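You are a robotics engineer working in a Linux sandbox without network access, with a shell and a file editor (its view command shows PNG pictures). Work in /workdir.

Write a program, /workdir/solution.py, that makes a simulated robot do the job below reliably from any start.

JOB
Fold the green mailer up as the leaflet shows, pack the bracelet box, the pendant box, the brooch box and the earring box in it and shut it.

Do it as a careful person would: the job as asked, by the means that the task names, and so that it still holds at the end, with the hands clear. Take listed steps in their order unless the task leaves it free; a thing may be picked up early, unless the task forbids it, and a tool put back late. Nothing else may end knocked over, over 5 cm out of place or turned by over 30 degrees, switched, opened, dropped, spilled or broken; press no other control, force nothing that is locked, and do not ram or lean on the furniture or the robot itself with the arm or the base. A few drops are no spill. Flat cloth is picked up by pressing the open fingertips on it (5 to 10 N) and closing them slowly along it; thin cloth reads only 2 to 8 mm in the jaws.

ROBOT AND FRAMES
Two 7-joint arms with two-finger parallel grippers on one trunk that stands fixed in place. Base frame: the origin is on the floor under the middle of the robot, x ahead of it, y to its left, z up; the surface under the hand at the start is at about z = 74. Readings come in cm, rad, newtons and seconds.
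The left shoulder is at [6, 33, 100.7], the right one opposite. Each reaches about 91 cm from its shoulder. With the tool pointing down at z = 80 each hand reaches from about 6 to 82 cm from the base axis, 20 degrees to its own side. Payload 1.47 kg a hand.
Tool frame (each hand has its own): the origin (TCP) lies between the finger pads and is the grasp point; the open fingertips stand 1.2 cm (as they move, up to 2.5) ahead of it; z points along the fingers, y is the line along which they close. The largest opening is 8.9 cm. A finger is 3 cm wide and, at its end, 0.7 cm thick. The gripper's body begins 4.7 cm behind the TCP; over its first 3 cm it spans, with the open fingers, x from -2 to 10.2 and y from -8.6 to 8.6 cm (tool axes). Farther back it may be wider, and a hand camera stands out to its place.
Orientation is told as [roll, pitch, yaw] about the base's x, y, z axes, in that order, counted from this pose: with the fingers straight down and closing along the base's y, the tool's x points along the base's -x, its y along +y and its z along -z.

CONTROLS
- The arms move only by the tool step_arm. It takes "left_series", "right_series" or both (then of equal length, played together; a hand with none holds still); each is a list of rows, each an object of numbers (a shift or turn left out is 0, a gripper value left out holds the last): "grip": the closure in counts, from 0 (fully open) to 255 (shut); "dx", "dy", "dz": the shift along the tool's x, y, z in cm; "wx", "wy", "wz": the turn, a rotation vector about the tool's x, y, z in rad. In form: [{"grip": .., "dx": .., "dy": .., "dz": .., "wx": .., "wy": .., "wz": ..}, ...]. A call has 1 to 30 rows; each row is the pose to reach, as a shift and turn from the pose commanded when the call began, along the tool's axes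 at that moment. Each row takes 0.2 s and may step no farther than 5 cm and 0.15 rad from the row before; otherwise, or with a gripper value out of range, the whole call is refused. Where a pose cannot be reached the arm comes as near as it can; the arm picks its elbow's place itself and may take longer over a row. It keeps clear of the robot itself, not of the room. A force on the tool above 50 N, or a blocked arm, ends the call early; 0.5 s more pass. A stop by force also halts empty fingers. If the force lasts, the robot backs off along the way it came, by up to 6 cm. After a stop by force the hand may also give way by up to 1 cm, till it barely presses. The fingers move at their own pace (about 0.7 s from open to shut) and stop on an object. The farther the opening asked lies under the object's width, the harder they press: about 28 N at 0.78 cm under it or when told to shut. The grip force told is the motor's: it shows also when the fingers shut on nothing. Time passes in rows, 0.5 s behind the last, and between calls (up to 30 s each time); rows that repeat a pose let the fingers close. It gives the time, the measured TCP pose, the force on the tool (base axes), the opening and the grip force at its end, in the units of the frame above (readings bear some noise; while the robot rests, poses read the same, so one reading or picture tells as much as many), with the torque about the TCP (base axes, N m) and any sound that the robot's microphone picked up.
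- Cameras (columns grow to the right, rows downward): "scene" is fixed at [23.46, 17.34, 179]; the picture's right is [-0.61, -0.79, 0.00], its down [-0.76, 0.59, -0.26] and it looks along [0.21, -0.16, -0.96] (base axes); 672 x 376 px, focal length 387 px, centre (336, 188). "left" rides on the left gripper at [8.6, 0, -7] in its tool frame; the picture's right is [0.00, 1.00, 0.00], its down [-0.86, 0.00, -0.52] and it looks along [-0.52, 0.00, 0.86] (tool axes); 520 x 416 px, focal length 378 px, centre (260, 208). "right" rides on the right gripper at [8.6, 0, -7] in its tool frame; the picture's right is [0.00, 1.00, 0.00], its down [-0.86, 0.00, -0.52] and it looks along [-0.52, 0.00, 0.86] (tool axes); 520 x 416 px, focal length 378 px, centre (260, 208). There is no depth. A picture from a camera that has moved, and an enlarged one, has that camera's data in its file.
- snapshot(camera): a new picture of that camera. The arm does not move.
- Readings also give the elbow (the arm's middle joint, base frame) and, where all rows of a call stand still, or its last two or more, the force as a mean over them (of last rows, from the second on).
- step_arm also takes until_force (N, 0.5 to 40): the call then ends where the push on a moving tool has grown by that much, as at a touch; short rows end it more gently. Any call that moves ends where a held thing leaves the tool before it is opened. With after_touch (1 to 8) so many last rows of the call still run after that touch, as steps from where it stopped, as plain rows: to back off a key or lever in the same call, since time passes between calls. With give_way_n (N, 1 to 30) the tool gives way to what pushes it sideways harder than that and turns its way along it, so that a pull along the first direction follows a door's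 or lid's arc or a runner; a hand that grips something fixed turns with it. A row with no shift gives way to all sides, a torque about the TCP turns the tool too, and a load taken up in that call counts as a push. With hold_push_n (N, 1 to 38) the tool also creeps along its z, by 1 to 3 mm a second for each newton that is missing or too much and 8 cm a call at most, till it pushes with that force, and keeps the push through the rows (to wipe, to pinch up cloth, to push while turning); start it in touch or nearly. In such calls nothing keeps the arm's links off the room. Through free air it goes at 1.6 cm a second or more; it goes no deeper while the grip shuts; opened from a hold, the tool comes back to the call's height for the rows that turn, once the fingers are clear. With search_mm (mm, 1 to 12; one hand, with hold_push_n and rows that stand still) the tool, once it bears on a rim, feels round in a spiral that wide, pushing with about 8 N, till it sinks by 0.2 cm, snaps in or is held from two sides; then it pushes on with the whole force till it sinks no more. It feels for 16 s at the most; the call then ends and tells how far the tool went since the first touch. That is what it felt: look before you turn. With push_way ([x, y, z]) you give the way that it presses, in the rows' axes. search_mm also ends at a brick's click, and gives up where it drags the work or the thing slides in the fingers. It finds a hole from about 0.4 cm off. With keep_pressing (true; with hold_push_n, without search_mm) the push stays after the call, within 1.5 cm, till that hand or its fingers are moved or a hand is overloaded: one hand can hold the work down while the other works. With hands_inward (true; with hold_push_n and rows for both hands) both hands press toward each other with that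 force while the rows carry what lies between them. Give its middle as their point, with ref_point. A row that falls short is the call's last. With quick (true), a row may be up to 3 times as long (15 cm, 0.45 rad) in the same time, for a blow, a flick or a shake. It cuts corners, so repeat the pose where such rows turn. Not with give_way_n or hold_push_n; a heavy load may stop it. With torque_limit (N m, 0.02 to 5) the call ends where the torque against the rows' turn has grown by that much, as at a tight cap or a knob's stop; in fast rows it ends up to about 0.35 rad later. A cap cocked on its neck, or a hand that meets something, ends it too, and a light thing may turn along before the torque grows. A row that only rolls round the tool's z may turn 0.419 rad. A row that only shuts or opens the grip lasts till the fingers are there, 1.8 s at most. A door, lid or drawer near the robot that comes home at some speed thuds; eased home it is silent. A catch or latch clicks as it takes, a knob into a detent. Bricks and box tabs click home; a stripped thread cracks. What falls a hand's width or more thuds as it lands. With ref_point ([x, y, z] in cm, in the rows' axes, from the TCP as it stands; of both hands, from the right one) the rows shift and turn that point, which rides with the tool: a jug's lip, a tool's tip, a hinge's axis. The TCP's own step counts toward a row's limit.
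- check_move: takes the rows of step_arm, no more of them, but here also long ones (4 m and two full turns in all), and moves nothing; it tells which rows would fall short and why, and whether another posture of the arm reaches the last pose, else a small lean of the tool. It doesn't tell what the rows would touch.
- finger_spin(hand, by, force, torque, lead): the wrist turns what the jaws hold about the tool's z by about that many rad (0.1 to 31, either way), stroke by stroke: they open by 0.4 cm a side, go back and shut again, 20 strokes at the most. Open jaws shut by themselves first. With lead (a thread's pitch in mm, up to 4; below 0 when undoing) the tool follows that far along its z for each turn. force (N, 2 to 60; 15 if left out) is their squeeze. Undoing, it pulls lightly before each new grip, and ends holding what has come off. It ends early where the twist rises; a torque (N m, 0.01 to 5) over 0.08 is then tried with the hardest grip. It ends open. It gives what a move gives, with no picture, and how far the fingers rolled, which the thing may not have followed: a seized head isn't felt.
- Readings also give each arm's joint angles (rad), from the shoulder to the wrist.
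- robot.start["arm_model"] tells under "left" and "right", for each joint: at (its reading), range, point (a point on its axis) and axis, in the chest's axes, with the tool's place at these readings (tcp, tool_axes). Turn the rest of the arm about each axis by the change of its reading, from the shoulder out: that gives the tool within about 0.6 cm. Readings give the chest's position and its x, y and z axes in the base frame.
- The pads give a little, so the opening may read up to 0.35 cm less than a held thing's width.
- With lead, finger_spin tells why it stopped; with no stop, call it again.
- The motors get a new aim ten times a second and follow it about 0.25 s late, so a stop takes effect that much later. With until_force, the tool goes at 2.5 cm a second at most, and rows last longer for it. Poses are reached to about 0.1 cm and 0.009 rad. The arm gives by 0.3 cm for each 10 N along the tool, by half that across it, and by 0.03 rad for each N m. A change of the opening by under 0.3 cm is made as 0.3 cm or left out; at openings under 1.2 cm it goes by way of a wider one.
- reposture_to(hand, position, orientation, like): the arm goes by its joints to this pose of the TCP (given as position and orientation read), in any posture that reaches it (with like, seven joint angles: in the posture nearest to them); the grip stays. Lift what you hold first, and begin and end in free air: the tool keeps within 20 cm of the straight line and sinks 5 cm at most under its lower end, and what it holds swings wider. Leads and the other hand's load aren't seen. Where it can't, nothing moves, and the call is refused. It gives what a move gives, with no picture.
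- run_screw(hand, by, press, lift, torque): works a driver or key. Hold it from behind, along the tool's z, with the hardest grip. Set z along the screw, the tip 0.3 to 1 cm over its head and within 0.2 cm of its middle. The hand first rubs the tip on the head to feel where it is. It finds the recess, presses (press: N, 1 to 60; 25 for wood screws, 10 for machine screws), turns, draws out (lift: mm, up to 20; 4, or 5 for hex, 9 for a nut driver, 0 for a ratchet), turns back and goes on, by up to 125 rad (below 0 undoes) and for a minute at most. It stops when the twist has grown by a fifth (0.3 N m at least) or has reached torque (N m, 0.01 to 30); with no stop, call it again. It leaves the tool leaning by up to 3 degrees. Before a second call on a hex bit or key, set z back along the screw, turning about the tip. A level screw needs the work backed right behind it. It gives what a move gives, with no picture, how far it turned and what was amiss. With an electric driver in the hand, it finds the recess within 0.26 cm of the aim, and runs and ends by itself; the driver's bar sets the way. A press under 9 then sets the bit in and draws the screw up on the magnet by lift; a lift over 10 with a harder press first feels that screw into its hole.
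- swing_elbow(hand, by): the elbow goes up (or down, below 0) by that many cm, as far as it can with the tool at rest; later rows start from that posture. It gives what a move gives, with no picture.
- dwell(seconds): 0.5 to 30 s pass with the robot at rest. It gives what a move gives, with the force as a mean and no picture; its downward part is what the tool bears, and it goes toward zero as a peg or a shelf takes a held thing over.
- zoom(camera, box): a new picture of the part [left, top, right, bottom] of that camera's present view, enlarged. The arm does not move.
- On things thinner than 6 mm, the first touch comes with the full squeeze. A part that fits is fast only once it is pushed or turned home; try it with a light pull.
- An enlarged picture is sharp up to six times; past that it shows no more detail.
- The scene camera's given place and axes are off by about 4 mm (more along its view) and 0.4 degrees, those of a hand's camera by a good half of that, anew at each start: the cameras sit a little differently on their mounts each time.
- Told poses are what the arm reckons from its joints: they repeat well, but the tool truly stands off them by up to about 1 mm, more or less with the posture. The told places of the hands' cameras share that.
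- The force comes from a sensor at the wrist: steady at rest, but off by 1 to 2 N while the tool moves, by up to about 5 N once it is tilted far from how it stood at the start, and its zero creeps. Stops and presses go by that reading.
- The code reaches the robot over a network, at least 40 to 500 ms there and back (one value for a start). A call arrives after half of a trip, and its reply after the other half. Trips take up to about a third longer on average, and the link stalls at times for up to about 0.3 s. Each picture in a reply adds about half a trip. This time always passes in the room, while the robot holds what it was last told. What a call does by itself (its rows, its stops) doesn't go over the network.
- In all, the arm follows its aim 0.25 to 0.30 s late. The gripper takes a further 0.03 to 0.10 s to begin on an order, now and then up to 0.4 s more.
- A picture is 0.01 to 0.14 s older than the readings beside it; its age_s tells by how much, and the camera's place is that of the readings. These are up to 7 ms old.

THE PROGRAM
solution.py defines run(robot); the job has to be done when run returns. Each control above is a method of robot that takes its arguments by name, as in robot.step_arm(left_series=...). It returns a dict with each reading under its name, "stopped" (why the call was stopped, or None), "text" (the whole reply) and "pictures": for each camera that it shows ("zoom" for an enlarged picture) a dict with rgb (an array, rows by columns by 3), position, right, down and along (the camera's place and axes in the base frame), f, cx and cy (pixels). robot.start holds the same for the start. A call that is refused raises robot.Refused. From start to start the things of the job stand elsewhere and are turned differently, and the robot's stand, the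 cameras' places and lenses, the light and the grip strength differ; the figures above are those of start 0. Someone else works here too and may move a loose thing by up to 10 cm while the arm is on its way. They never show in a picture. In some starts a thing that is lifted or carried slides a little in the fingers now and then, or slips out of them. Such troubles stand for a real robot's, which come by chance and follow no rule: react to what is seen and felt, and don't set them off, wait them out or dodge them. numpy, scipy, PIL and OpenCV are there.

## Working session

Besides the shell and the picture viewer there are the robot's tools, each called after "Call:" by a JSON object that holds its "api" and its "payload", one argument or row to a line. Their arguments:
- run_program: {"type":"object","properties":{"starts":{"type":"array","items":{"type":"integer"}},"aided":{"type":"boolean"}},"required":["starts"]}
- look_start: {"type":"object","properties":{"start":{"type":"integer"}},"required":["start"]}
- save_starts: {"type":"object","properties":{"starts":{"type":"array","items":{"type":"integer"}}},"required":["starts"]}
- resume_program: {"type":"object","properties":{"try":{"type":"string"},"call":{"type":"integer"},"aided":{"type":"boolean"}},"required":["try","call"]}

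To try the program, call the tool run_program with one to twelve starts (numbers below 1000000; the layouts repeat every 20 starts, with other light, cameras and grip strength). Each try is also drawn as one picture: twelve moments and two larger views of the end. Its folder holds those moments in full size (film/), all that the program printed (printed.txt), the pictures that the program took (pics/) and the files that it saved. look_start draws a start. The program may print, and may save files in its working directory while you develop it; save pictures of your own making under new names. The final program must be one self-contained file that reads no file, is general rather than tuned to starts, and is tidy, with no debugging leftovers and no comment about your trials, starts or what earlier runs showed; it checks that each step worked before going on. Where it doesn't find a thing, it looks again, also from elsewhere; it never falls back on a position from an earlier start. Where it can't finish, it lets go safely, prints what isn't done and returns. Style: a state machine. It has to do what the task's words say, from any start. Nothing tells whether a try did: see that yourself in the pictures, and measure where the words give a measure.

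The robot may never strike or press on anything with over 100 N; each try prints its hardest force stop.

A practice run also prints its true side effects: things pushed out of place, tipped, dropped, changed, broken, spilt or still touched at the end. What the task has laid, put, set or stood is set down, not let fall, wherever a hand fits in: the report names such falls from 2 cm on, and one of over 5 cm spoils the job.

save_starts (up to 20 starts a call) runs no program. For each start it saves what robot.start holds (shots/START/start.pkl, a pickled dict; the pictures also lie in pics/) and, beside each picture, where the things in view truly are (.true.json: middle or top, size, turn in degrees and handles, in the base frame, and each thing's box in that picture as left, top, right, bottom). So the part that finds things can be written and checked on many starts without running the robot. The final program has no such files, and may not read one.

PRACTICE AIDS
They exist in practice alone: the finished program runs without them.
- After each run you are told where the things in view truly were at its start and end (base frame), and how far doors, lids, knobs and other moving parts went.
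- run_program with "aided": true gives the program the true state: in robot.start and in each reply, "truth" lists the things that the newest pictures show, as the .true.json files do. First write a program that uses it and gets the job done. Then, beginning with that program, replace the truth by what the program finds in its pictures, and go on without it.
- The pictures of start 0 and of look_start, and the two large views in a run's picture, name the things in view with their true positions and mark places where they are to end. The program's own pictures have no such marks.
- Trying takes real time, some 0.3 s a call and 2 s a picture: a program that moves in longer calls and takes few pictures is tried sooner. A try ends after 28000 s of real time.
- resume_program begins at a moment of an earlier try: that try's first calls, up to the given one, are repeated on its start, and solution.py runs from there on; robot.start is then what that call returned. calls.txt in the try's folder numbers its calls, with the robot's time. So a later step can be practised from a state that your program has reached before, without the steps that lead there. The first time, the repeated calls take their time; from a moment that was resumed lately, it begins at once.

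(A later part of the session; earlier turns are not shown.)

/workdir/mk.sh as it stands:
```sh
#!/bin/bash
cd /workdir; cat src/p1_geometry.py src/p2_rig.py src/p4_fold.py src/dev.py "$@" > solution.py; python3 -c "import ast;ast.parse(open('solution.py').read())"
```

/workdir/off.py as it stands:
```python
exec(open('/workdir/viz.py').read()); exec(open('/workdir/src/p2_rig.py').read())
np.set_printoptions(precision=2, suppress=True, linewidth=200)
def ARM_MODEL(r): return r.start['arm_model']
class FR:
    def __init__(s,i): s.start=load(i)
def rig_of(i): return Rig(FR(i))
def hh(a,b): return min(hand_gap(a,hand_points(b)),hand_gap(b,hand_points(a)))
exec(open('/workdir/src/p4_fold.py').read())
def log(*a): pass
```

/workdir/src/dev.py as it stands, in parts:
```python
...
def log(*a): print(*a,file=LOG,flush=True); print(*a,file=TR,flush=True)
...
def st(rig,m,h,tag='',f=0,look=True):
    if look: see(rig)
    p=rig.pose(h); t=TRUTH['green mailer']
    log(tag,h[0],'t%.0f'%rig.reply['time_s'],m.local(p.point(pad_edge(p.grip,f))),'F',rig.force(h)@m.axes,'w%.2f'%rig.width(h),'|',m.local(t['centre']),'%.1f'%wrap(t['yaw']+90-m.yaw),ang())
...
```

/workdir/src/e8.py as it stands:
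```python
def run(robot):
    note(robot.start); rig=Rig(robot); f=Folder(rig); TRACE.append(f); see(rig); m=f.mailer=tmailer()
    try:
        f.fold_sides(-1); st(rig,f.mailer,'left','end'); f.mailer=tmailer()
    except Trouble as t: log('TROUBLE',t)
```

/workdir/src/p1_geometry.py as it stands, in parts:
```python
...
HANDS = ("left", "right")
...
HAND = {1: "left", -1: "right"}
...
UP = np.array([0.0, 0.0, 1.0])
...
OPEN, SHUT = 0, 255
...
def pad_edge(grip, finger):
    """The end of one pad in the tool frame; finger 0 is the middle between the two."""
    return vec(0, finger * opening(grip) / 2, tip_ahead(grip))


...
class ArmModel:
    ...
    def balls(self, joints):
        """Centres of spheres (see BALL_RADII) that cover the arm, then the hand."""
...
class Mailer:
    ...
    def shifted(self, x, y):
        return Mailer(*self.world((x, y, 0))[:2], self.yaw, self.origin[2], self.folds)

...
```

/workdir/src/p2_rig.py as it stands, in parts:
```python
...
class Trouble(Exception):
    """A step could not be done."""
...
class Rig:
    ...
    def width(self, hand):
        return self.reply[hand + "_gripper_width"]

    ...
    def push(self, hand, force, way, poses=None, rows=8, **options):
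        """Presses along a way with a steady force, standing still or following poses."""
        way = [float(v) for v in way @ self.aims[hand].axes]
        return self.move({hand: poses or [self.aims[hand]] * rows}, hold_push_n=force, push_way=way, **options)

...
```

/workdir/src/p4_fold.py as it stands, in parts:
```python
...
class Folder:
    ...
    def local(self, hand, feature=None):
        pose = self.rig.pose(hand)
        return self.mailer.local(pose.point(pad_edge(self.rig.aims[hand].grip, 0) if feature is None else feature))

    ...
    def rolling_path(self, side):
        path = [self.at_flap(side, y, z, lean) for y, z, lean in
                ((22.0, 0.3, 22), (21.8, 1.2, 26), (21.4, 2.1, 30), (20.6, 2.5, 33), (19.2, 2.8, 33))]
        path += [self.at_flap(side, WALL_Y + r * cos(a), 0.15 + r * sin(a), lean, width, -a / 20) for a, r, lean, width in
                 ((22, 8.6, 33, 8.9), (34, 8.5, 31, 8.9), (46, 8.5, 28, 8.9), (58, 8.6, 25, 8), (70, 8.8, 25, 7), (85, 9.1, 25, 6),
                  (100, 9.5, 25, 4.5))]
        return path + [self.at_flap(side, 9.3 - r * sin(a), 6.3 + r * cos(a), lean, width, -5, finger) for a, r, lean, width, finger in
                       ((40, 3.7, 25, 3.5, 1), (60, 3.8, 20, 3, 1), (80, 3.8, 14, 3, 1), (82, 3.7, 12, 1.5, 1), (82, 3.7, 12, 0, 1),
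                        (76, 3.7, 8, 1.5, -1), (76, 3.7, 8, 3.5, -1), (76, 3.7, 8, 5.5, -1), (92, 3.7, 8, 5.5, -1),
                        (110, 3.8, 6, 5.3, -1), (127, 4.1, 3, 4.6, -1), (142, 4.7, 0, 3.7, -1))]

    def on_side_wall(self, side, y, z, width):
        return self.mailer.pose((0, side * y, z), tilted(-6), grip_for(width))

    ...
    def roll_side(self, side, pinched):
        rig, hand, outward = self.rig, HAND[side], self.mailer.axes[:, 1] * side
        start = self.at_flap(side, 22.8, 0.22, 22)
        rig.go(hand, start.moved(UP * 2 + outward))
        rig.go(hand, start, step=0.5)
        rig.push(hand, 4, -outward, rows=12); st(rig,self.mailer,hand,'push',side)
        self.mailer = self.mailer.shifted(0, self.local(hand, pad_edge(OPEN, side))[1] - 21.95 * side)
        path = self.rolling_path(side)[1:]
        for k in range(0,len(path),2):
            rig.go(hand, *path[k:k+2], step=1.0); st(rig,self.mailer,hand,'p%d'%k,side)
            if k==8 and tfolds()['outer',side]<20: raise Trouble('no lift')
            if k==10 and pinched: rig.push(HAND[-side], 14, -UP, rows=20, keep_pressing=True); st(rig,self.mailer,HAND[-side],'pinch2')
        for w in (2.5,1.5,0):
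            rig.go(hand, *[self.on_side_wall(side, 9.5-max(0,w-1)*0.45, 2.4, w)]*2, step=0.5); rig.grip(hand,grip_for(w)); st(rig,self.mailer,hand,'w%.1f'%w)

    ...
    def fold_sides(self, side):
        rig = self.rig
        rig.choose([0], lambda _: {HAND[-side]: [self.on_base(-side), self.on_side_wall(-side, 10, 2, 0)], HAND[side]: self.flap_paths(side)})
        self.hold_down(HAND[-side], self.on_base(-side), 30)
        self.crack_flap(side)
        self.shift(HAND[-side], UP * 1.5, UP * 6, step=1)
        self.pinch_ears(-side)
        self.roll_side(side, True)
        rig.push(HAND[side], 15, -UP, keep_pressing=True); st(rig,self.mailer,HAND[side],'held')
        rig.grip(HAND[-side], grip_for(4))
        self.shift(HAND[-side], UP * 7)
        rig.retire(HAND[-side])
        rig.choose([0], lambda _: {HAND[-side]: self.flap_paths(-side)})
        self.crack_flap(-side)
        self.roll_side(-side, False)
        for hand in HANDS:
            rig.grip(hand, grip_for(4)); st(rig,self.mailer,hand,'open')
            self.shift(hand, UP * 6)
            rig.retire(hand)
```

```bash
cd /workdir && d=$(ls -d runs/*|tail -1); cat $d/log.txt | sed 's/ [LR][fb]e[=~]7[0-9.]*//g; s/ [A-Za-z]*~[-0-9.]*//g'
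```

```text
  option 0 0.55
push r t279 [ -0.05 -22.1    0.04] F [ 0.57 -9.79  0.3 ] w8.93 | [ 0.1 -0.1  0.1] 0.0 fr=79.2 ba=80.9
lift r t282 [ -0.05 -16.14   7.52] F [-0.9   0.18  0.3 ] w8.90 | [ 0.1 -0.1  0.1] 0.0 fr=79.1 ba=80.9 Rt=3.1
off r t283 [ -0.05 -21.66   7.46] F [-0.71  0.59  0.  ] w8.90 | [ 0.1 -0.1  0.1] 0.0 fr=79.1 ba=80.9 Rt=3.1 Ri=6.4
pinch l t291 [-0.01  9.28  2.03] F [-0.91  0.68  2.3 ] w0.32 | [ 0.1 -0.2  0.2] 0.0 fr=79.0 ba=80.3 Lfe=89.5 Lbe=89.3 Rt=3.2 Ri=6.4
push r t298 [ -0.07 -21.27   0.28] F [-0.47 -1.71  0.5 ] w8.90 | [0.1 0.  0.2] 0.0 fr=79.0 ba=80.3 Lfe=90.5 Lbe=90.3 Rt=6.8 Ri=9.9
p0 r t299 [  0.03 -21.44   2.  ] F [-0.79 -0.51 -0.1 ] w8.90 | [ 0.2  -0.78  0.2 ] 0.0 fr=79.0 ba=80.3 Lfe=90.6 Lbe=90.6 Ro=5.1 Rt=8.8 Ri=11.9
p2 r t300 [  0.01 -19.21   2.78] F [-0.48 -0.91 -0.3 ] w8.90 | [ 0.2  -0.78  0.2 ] 0.0 fr=79.0 ba=80.3 Lfe=90.7 Lbe=90.7 Ro=11.2 Rt=14.1 Ri=17.9
p4 r t302 [  0.01 -16.91   4.91] F [-0.38 -1.01 -0.4 ] w8.90 | [ 0.2  -0.68  0.3 ] 0.0 fr=79.6 ba=80.3 Lfe=91.0 Lbe=91.1 Ro=29.3 Rt=12.9 Ri=15.3
p6 r t303 [ -0.   -14.27   7.39] F [-1.28 -1.02 -0.8 ] w7.81 | [ 0.2  -0.78  0.3 ] 0.0 fr=79.0 ba=80.3 Lfe=91.1 Lbe=91.1 Rfe=80.0 Rbe=80.9 Ro=56.2 Rt=10.7 Ri=13.0
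p8 r t305 [ -0.04 -10.4    9.25] F [-0.99 -0.72 -0.1 ] w5.63 | [ 0.2  -0.68  0.3 ] 0.0 fr=79.0 ba=80.3 Lfe=90.8 Lbe=90.9 Rfe=87.9 Rbe=88.1 Ro=83.8 Rt=10.2 Ri=12.6
p10 r t306 [-0.03 -6.81  9.15] F [-0.77 -1.81  1.1 ] w3.20 | [ 0.2  -0.58  0.2 ] 0.0 fr=79.0 ba=80.8 Lfe=91.4 Lbe=91.4 Rfe=94.9 Ro=91.2 Rt=28.7 Ri=24.3
pinch2 l t311 [0.15 8.59 1.43] F [-2.08  4.76 12.2 ] w0.35 | [ 0.2  -0.68  0.1 ] 0.0 fr=86.0 ba=86.0 Lfe=92.6 Lbe=92.6 Rfe=90.0 Ro=90.4 Rt=30.3 Ri=24.2
p12 r t312 [-0.01 -5.43  7.03] F [-1.19 -0.32  1.9 ] w2.72 | [ 0.2  -0.68  0.1 ] 0.0 fr=89.2 ba=88.3 Lfe=91.9 Lbe=91.9 Rfe=90.0 Rbe=90.0 Ro=90.4 Rt=61.9 Ri=23.8
p14 r t313 [ 0.01 -5.58  6.85] F [-1.42  1.38  2.6 ] w0.00 | [ 0.2  -0.68  0.1 ] 0.0 fr=92.3 ba=91.1 Lfe=91.9 Lbe=91.9 Rfe=89.5 Rbe=89.5 Ro=88.9 Rt=65.3 Ri=23.1
p16 r t314 [-0.03 -9.06  6.74] F [-0.61  0.39  1.8 ] w3.20 | [ 0.2  -0.68  0.1 ] 0.0 fr=92.3 ba=91.7 Lfe=91.9 Lbe=91.9 Rfe=89.5 Rbe=88.3 Ro=60.1 Rt=85.1 Ri=22.5
p18 r t316 [  0.1  -11.3    5.75] F [-3.22 -4.66  9.9 ] w5.38 | [ 0.2  -0.68  0.1 ] 0.0 fr=92.3 ba=91.7 Lfe=91.9 Lbe=91.9 Rfe=89.5 Rbe=87.4 Ro=40.9 Rt=98.4 Ri=20.6
p20 r t317 [  0.21 -11.35   4.18] F [ 0.98 -4.38  5.1 ] w4.74 | [ 0.3  -0.47  0.1 ] 0.0 fr=92.3 ba=91.7 Lfe=92.0 Lbe=92.0 Rfe=89.5 Rbe=88.3 Ro=56.9 Rt=93.4 Ri=18.8
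p22 r t318 [  0.14 -10.27   2.9 ] F [ 1.03 -1.98  6.5 ] w3.78 | [ 0.3  -0.47  0.1 ] 0.0 fr=92.3 ba=91.7 Lfe=92.1 Lbe=92.0 Rfe=89.4 Rbe=88.3 Ro=57.6 Rt=90.6 Ri=22.0
w2.5 r t320 [ 0.05 -8.9   2.54] F [-1.3  -0.12  4.1 ] w3.04 | [ 0.2  -0.88  0.1 ] -1.0 fr=92.3 ba=92.3 Lfe=91.6 Lbe=91.4 Rfe=89.2 Rbe=88.1 Ro=50.0 Rt=95.8 Ri=19.2
w1.5 r t322 [-0.02 -9.3   2.5 ] F [ 1.31 -0.48  1.8 ] w3.04 | [ 0.1  -0.88  0.1 ] -1.0 fr=92.3 ba=92.3 Lfe=91.6 Lbe=91.3 Rfe=89.2 Rbe=88.0 Ro=46.2 Rt=97.3 Ri=19.2
w0.0 r t324 [-0.02 -9.43  2.48] F [0.88 1.12 2.2 ] w3.04 | [ 0.1  -0.88  0.1 ] -1.0 fr=92.3 ba=92.3 Lfe=91.5 Lbe=91.2 Rfe=89.1 Rbe=88.0 Ro=44.5 Rt=98.0 Ri=19.2
   STOP step_arm stopped in row 8 (right hand): the held thing left the tool; the commanded pose is now the measured one
held r t326 [-0.01 -9.43  2.46] F [0.49 0.61 1.3 ] w3.01 | [ 0.1  -0.88  0.1 ] -1.0 fr=92.3 ba=92.3 Lfe=91.5 Lbe=91.2 Rfe=89.1 Rbe=88.0 Ro=44.5 Rt=96.5 Ri=21.0
  option 0 0.26
push l t347 [ 0.02 20.6   0.09] F [-0.46  3.69  3.4 ] w8.90 | [ 0.11 -1.28  0.1 ] -1.0 fr=86.6 ba=87.1 Rfe=85.8 Rbe=84.2 Ro=49.1 Rt=95.3 Ri=19.6
   STOP step_arm stopped in row 4 (right hand): the held thing left the tool; the commanded pose is now the measured one
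lift l t350 [ 0.06 13.91  7.12] F [-0.11  0.6  -0.3 ] w8.90 | [ 0.12 -1.88  0.1 ] -1.0 fr=86.0 ba=86.6 Rfe=84.5 Rbe=84.2 Ro=53.1 Rt=96.8 Ri=15.1
off l t351 [-0.02 19.4   7.03] F [-0.11  0.3   0.  ] w8.90 | [ 0.12 -1.88  0.1 ] -1.0 fr=86.0 ba=86.6 Rfe=84.5 Rbe=84.2 Ro=53.1 Rt=96.8 Ri=15.1
push l t357 [ 0.07 21.6   0.3 ] F [-0.23  1.6   3.2 ] w8.90 | [ 0.12 -1.88  0.1 ] -1.0 fr=86.0 ba=86.6 Rfe=84.0 Rbe=84.1 Ro=53.1 Rt=96.3 Ri=15.5
p0 l t358 [-0.08 21.33  2.05] F [0.4  0.01 0.6 ] w8.90 | [ 0.12 -1.53  0.1 ] -1.0 fr=86.0 ba=86.6 Rfe=84.0 Rbe=84.1 Ro=53.1 Rt=96.3 Ri=15.6
p2 l t360 [-0.05 19.16  2.79] F [0.6  0.01 0.5 ] w8.90 | [ 0.12 -1.53  0.1 ] -1.0 fr=86.0 ba=86.6 Rfe=84.0 Rbe=84.1 Ro=53.1 Rt=96.3 Ri=15.6
p4 l t361 [-0.02 16.83  4.93] F [0.4  0.01 0.3 ] w8.90 | [ 0.12 -1.53  0.1 ] -1.0 fr=86.0 ba=86.6 Rfe=84.0 Rbe=84.1 Ro=53.1 Rt=96.2 Ri=15.7
p6 l t363 [ 0.01 14.17  7.44] F [0.6  0.01 0.2 ] w7.81 | [ 0.12 -1.53  0.1 ] -1.0 fr=86.1 ba=86.6 Rfe=83.9 Rbe=84.0 Ro=53.0 Rt=96.2 Ri=15.7
p8 l t364 [-0.01 10.36  9.21] F [0.4  0.11 0.3 ] w5.70 | [ 0.12 -1.53  0.1 ] -1.0 fr=86.1 ba=86.0 Rfe=84.0 Rbe=84.0 Ro=53.0 Rt=96.2 Ri=15.7
TROUBLE no lift
```

```bash
cd /workdir && python3 - <<'E'
s=open('src/p4_fold.py').read()
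a=s.index("                       ((40, 3.7, 25, 3.5, 1)"); b=s.index("    def on_side_wall")
s=s[:a]+'''                       ((40, 3.7, 25, 3.5, 1), (60, 3.7, 20, 3, 1), (78, 3.5, 16, 3, 1), (78, 3.5, 16, 0, 1), (76, 3.7, -5, 0, 1),
                        (76, 3.8, -5, 2, -1), (76, 3.8, -5, 4, -1), (76, 3.8, -5, 5.8, -1), (84, 3.8, 8, 5.8, -1), (96, 3.8, 12, 5.5, -1),
                        (111, 3.8, 8, 5.1, -1), (127, 4.1, 3, 4.4, -1), (142, 4.7, 0, 3.7, -1))]

'''+s[b:]
s=s.replace("        self.mailer = self.mailer.shifted(0, self.local(hand, pad_edge(OPEN, side))[1] - 21.95 * side)\n","")
s=s.replace("        rig.push(hand, 4, -outward, rows=12); st(rig,self.mailer,hand,'push',side)\n        path = self.rolling_path(side)[1:]","        path = self.rolling_path(side)")
s=s.replace("rig.push(HAND[-side], 14, -UP, rows=20","rig.push(HAND[-side], 20, -UP, rows=20")
s=s.replace("        rig.push(HAND[side], 15, -UP, keep","        if rig.width(HAND[side])>1.3: raise Trouble('not closed')\n        rig.push(HAND[side], 15, -UP, keep")
open('src/p4_fold.py','w').write(s)
E
./mk.sh src/e8.py; cat > lg.sh <<'E'
cd /workdir; d=$(ls -d runs/*|tail -1); cat $d/log.txt | sed 's/ [A-Za-z]*~[-0-9.]*//g; s/  */ /g; s/\[ /[/g'
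E
chmod +x lg.sh
```

```text
(no output)
```

Call:
{"api": "resume_program", "payload": {
  "try": "runs/035_start13",
  "call": 166,
  "aided": true
}}

```text
start 13: the program ran to its end; ended at 316 s after 49 calls; force stops 0; side effects: mailer left front ear is still touched; mailer left back ear is still touched; mailer right side is still touched; mailer right inner is still touched; picture: runs/043_start13/film.png
truly, at the start (base frame, cm): green mailer middle [43.3, -3.0, 74.1], turned -85.0 degrees; bracelet box middle [55.6, 29.5, 74.8], turned 41.0 degrees; green mailer inside top [43.7, -3.0, 74.3], turned -85.0 degrees; pendant box middle [77.2, -25.9, 74.8], turned 49.0 degrees; brooch box middle [50.8, -37.5, 74.8], turned -171.0 degrees; earring box middle [34.5, 28.8, 74.8], turned -2.0 degrees; green mailer left inner wall middle [41.5, 16.2, 74.1], turned to 0.0 degrees (shut 90.0, open 0.0); green mailer left wall top middle [41.8, 13.0, 74.1], turned to 0.0 degrees (shut 90.0, open 0.0); green mailer right wall top middle [44.8, -19.0, 74.1], turned to 0.0 degrees (shut 90.0, open 0.0); green mailer right outer wall middle [44.5, -15.7, 74.1], turned to -0.0 degrees (shut 90.0, open 0.0); green mailer right inner wall middle [45.1, -22.2, 74.1], turned to 0.0 degrees (shut 90.0, open 0.0); green mailer left back ear middle [50.6, 9.7, 74.1], turned to 0.0 degrees (shut 90.0, open 0.0); green mailer right front ear middle [36.0, -15.7, 74.1], turned to -0.0 degrees (shut 90.0, open 0.0); green mailer left outer wall middle [42.1, 9.7, 74.1], turned to -0.0 degrees (shut 90.0, open 0.0); green mailer right back ear middle [52.9, -14.1, 74.1], turned to 0.0 degrees (shut 90.0, open 0.0); green mailer left lid wing middle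 [59.3, 9.4, 74.1], turned to 0.0 degrees (shut 90.0, open 0.0)
truly, at the end (base frame, cm): green mailer middle [40.3, -1.4, 74.1], turned -91.0 degrees; bracelet box middle [55.6, 29.5, 74.8], turned 41.0 degrees; green mailer inside top [40.7, -1.4, 74.3], turned -91.0 degrees; pendant box middle [77.2, -25.9, 74.8], turned 49.0 degrees; brooch box middle [50.8, -37.5, 74.8], turned -171.0 degrees; earring box middle [34.5, 28.8, 74.8], turned -2.0 degrees; green mailer right wall top middle [40.1, -11.1, 80.4], turned to 16.8 degrees (shut 90.0, open 0.0); green mailer right inner wall middle [40.2, -9.0, 78.5], turned to 120.9 degrees (shut 90.0, open 0.0); green mailer left front ear middle [37.5, 8.1, 76.9], turned to 91.6 degrees (shut 90.0, open 0.0); green mailer right outer wall middle [40.1, -11.2, 77.1], turned to 90.4 degrees (shut 90.0, open 0.0); green mailer left back ear middle [43.6, 8.0, 76.9], turned to 91.6 degrees (shut 90.0, open 0.0); green mailer right front ear middle [37.1, -10.8, 76.9], turned to 90.0 degrees (shut 90.0, open 0.0); green mailer left outer wall middle [40.6, 11.4, 74.2], turned to 0.8 degrees (shut 90.0, open 0.0); green mailer left wall top middle [40.7, 14.7, 74.2], turned to -0.0 degrees (shut 90.0, open 0.0); green mailer right lid wing middle [45.7, -12.4, 85.6], turned to -2.9 degrees (shut 90.0, open 0.0); green mailer front wall middle [34.8, -1.3, 77.1], turned to 91.7 degrees (shut 90.0, open 0.0)
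truly, parts that move: green mailer left inner wall turns from 90 (shut) to 0 (open) degrees: 0 at the start, 0 to 0 on the way, -0 at the end; green mailer left wall top turns from 90 (shut) to 0 (open) degrees: 0 at the start, 0 to 0 on the way, -0 at the end; green mailer right wall top turns from 90 (shut) to 0 (open) degrees: 0 at the start, -0.1 to 18.1 on the way, 16.8 at the end; green mailer right outer wall turns from 90 (shut) to 0 (open) degrees: -0 at the start, -0 to 90.4 on the way, 90.4 at the end; green mailer right inner wall turns from 90 (shut) to 0 (open) degrees: 0 at the start, 0 to 120.9 on the way, 120.9 at the end; green mailer left back ear turns from 90 (shut) to 0 (open) degrees: 0 at the start, 0 to 91.7 on the way, 91.6 at the end; green mailer right front ear turns from 90 (shut) to 0 (open) degrees: -0 at the start, -0 to 90.1 on the way, 90 at the end; green mailer left outer wall turns from 90 (shut) to 0 (open) degrees: -0 at the start, -0 to 0.9 on the way, 0.8 at the end
```

```bash
cd /workdir && ./lg.sh | sed 's/ [LR][fb]e[=~]7[0-9.]*//g'
```

```text
 option 0 0.28
push r t279 [-0.06 -22.08 0.04] F [1.17 -9.78 2.4 ] w8.93 | [0.1 -0.1 0.1] 0.0 fr=79.2 ba=80.9
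lift r t282 [-0.07 -16.12 7.52] F [-1.01 0.38 0.4 ] w8.90 | [0.1 -0.1 0.1] 0.0 fr=79.2 ba=80.9
off r t283 [-0.08 -21.7 7.49] F [-0.6 0.19 -0.1 ] w8.90 | [0.1 -0.1 0.1] 0.0 fr=79.2 ba=80.9 Ri=7.6
pinch l t290 [0.06 9.42 2.03] F [0. 0. 2.5] w0.32 | [0. -0.1 0.2] -1.0 fr=78.5 ba=79.6 Lfe=89.2 Lbe=88.9 Ri=7.6
p0 r t294 [0.12 -21.81 1.19] F [-0.5 -0.11 0.1 ] w8.90 | [0. 0. 0.2] 0.0 fr=78.5 ba=80.2 Lfe=89.6 Lbe=89.4 Rt=3.1 Ri=9.7
p2 r t296 [0.04 -20.55 2.52] F [-0.79 -0.71 -0.3 ] w8.90 | [0.1 0. 0.2] 0.0 fr=78.5 ba=80.2 Lfe=90.1 Lbe=90.0 Ro=6.3 Rt=7.5 Ri=15.6
p4 r t297 [0.04 -17.82 3.35] F [-0.48 -0.91 -0.1 ] w8.90 | [0.1 0.1 0.2] 0.0 fr=78.5 ba=80.2 Lfe=90.6 Lbe=90.6 Ro=14.4 Rt=12.7 Ri=22.3
p6 r t299 [0.07 -15.75 6.28] F [-0.48 -1.31 -0.4 ] w8.90 | [0.1 0.1 0.3] 0.0 fr=78.4 ba=80.2 Lfe=90.9 Lbe=90.8 Ro=38.0 Rt=9.5 Ri=17.0
p8 r t300 [0.07 -12.67 8.36] F [-0.79 -0.61 -0.7 ] w6.72 | [0.1 0. 0.3] 0.0 fr=78.4 ba=80.3 Lfe=90.9 Lbe=90.9 Rfe=82.1 Rbe=82.8 Ro=63.6 Rt=8.0 Ri=15.1
p10 r t302 [0.01 -8. 9.47] F [-0.57 -1.91 0.1 ] w4.19 | [0.1 0.1 0.2] 0.0 fr=78.5 ba=80.3 Lfe=90.9 Lbe=90.8 Rfe=90.1 Rbe=90.1 Ro=90.4 Rt=11.8 Ri=19.3
pinch2 l t306 [0.18 9.37 0.72] F [-5.91 6. 20.9 ] w0.32 | [0.1 0.1 0.2] 0.0 fr=92.3 ba=92.3 li=-3.1 Lfe=91.8 Lbe=91.7 Rfe=89.8 Rw=-7.0 Ro=90.4 Rt=11.4 Ri=19.1
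p12 r t308 [0.02 -5.94 8.26] F [-0.06 -2.1 2.6 ] w2.72 | [0.1 0.1 0.1] 0.0 fr=92.3 ba=92.3 li=-4.5 Lfe=91.8 Lbe=91.7 Rfe=89.9 Rbe=90.0 Rw=-4.5 Ro=90.4 Rt=18.1 Ri=51.6
p14 r t309 [0.01 -5.66 7.06] F [-0.53 1.79 3.4 ] w0.00 | [0.1 0.1 0.1] 0.0 fr=92.3 ba=91.7 li=-3.4 Lfe=91.8 Lbe=91.7 Rfe=89.9 Rbe=89.8 Rw=-3.5 Ro=90.3 Rt=16.8 Ri=72.5
p16 r t311 [-0.01 -7.4 7.32] F [0.18 0.9 1.4 ] w1.79 | [0.1 0.1 0.1] 0.0 fr=92.3 ba=91.7 li=-3.5 Lfe=91.8 Lbe=91.7 Rfe=89.9 Rbe=89.8 Rw=-3.5 Ro=90.3 Rt=15.6 Ri=72.3
p18 r t312 [-0.04 -11.08 7.63] F [-1.03 1.58 1.9 ] w5.44 | [0.1 0.1 0.1] 0.0 fr=92.3 ba=91.7 li=-3.3 Lfe=91.8 Lbe=91.7 Rfe=89.9 Rbe=89.8 Rw=-3.5 Ro=90.3 Rt=14.8 Ri=72.9
p20 r t314 [0.18 -10.69 4.76] F [0.3 0.21 3.3 ] w5.15 | [0.1 0. 0.1] 0.0 fr=92.3 ba=91.7 li=-2.9 Lfe=91.8 Lbe=91.7 Rfe=89.9 Rbe=89.9 Rw=-3.3 Ro=90.4 Rt=15.4 Ri=89.3
p22 r t315 [0.07 -10.09 3.54] F [-1.93 1.77 3.2 ] w4.03 | [0.1 0. 0.1] 0.0 fr=91.7 ba=91.7 li=-1.7 Lfe=91.7 Lbe=91.6 Rfe=90.0 Rbe=90.0 Rw=-3.2 Ro=90.4 Rt=16.8 Ri=115.0
 SHORT ar as the arm can: row 1 (row 1: the arm would meet the robot's body; short by 0.3 cm and 0.017 rad)
TROUBLE an arm fell short of its way
```

```bash
cd /workdir && d=$(ls -d runs/*|tail -1); tail -22 $d/texts.txt | cut -c1-260; grep -h -o "row [0-9]*: the [a-z' ]*" runs/*/texts.txt | sed 's/row [0-9]*//' | sort | uniq -c; cat > t2.py <<'E'
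exec(open('off.py').read())
import re,sys,glob
d=sorted(glob.glob('runs/*'))[-1]
t=open(d+'/texts.txt').read()
rig=rig_of(13)
for h in HANDS:
    j=np.array(eval(re.findall(h+r'_joint angles: (\[.*\])',t)[-1])); print(h,j); print(rig.arms[h].balls(j)[2:].round(0).tolist())
E
python3 t2.py
```

```text
time_s: 315.7
left_position: [40.31, 7.92, 77.13]
left_orientation: [-0.002, -0.112, -0.021]
left_ft_force: [-4.8, 5.0, 19.5]
left_still pressing with: 20
left_torque: [0.09, 0.11, -0.04]
left_gripper_width: 0.32
left_grip_force: 25.3
left_joint angles: [0.447, 0.199, 0.182, 2.489, -0.267, 0.377, -2.295]
left_elbow: [15.4, 27.5, 128.39]
right_position: [39.92, -9.74, 79.89]
right_orientation: [0.042, -0.09, -0.018]
right_ft_force: [-1.3, 0.7, 2.7]
right_torque: [-0.01, -0.12, -0.02]
right_gripper_width: 3.36
right_grip_force: 1.0
right_joint angles: [-1.042, -1.59, 1.471, 2.416, 1.576, 1.576, 2.843]
right_elbow: [-4.3, -5.11, 100.71]
right hand out of reach, approached as far as the arm can: row 1 (row 1: the arm would meet the robot's body; short by 0.3 cm and 0.017 rad)
right joints allow a turn about the tool's z of: [0.175, -0.175]
chest position: [-0.04, -0.0, 100.71]
chest axes: [[1.0, 0.0, 0.0004], [0.0, 1.0, -0.0001], [-0.0004, 0.0001, 1.0]]
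      1 : the arm would meet the other arm
      1 : the arm would meet the robot's body
left [ 0.45  0.2   0.18  2.49 -0.27  0.38 -2.29]
[[6.0, 33.0, 101.0], [9.0, 32.0, 115.0], [11.0, 30.0, 129.0], [15.0, 27.0, 128.0], [19.0, 25.0, 123.0], [22.0, 22.0, 117.0], [26.0, 19.0, 112.0], [29.0, 16.0, 107.0], [30.0, 11.0, 101.0], [36.0, 16.0, 101.0], [37.0, 8.0, 106.0], [38.0, 8.0, 100.0], [38.0, 8.0, 94.0], [30.0, 8.0, 85.0], [34.0, 8.0, 88.0], [39.0, 8.0, 87.0], [40.0, 13.0, 84.0], [39.0, 2.0, 84.0]]
right [-1.04 -1.59  1.47  2.42  1.58  1.58  2.84]
[[6.0, -33.0, 101.0], [-1.0, -20.0, 100.0], [-9.0, -8.0, 100.0], [-4.0, -5.0, 101.0], [3.0, -6.0, 101.0], [10.0, -6.0, 102.0], [17.0, -7.0, 103.0], [24.0, -8.0, 103.0], [29.0, -12.0, 104.0], [32.0, -5.0, 104.0], [37.0, -11.0, 109.0], [38.0, -11.0, 103.0], [38.0, -10.0, 97.0], [30.0, -10.0, 88.0], [34.0, -10.0, 90.0], [39.0, -10.0, 90.0], [39.0, -5.0, 87.0], [39.0, -16.0, 86.0]]
```

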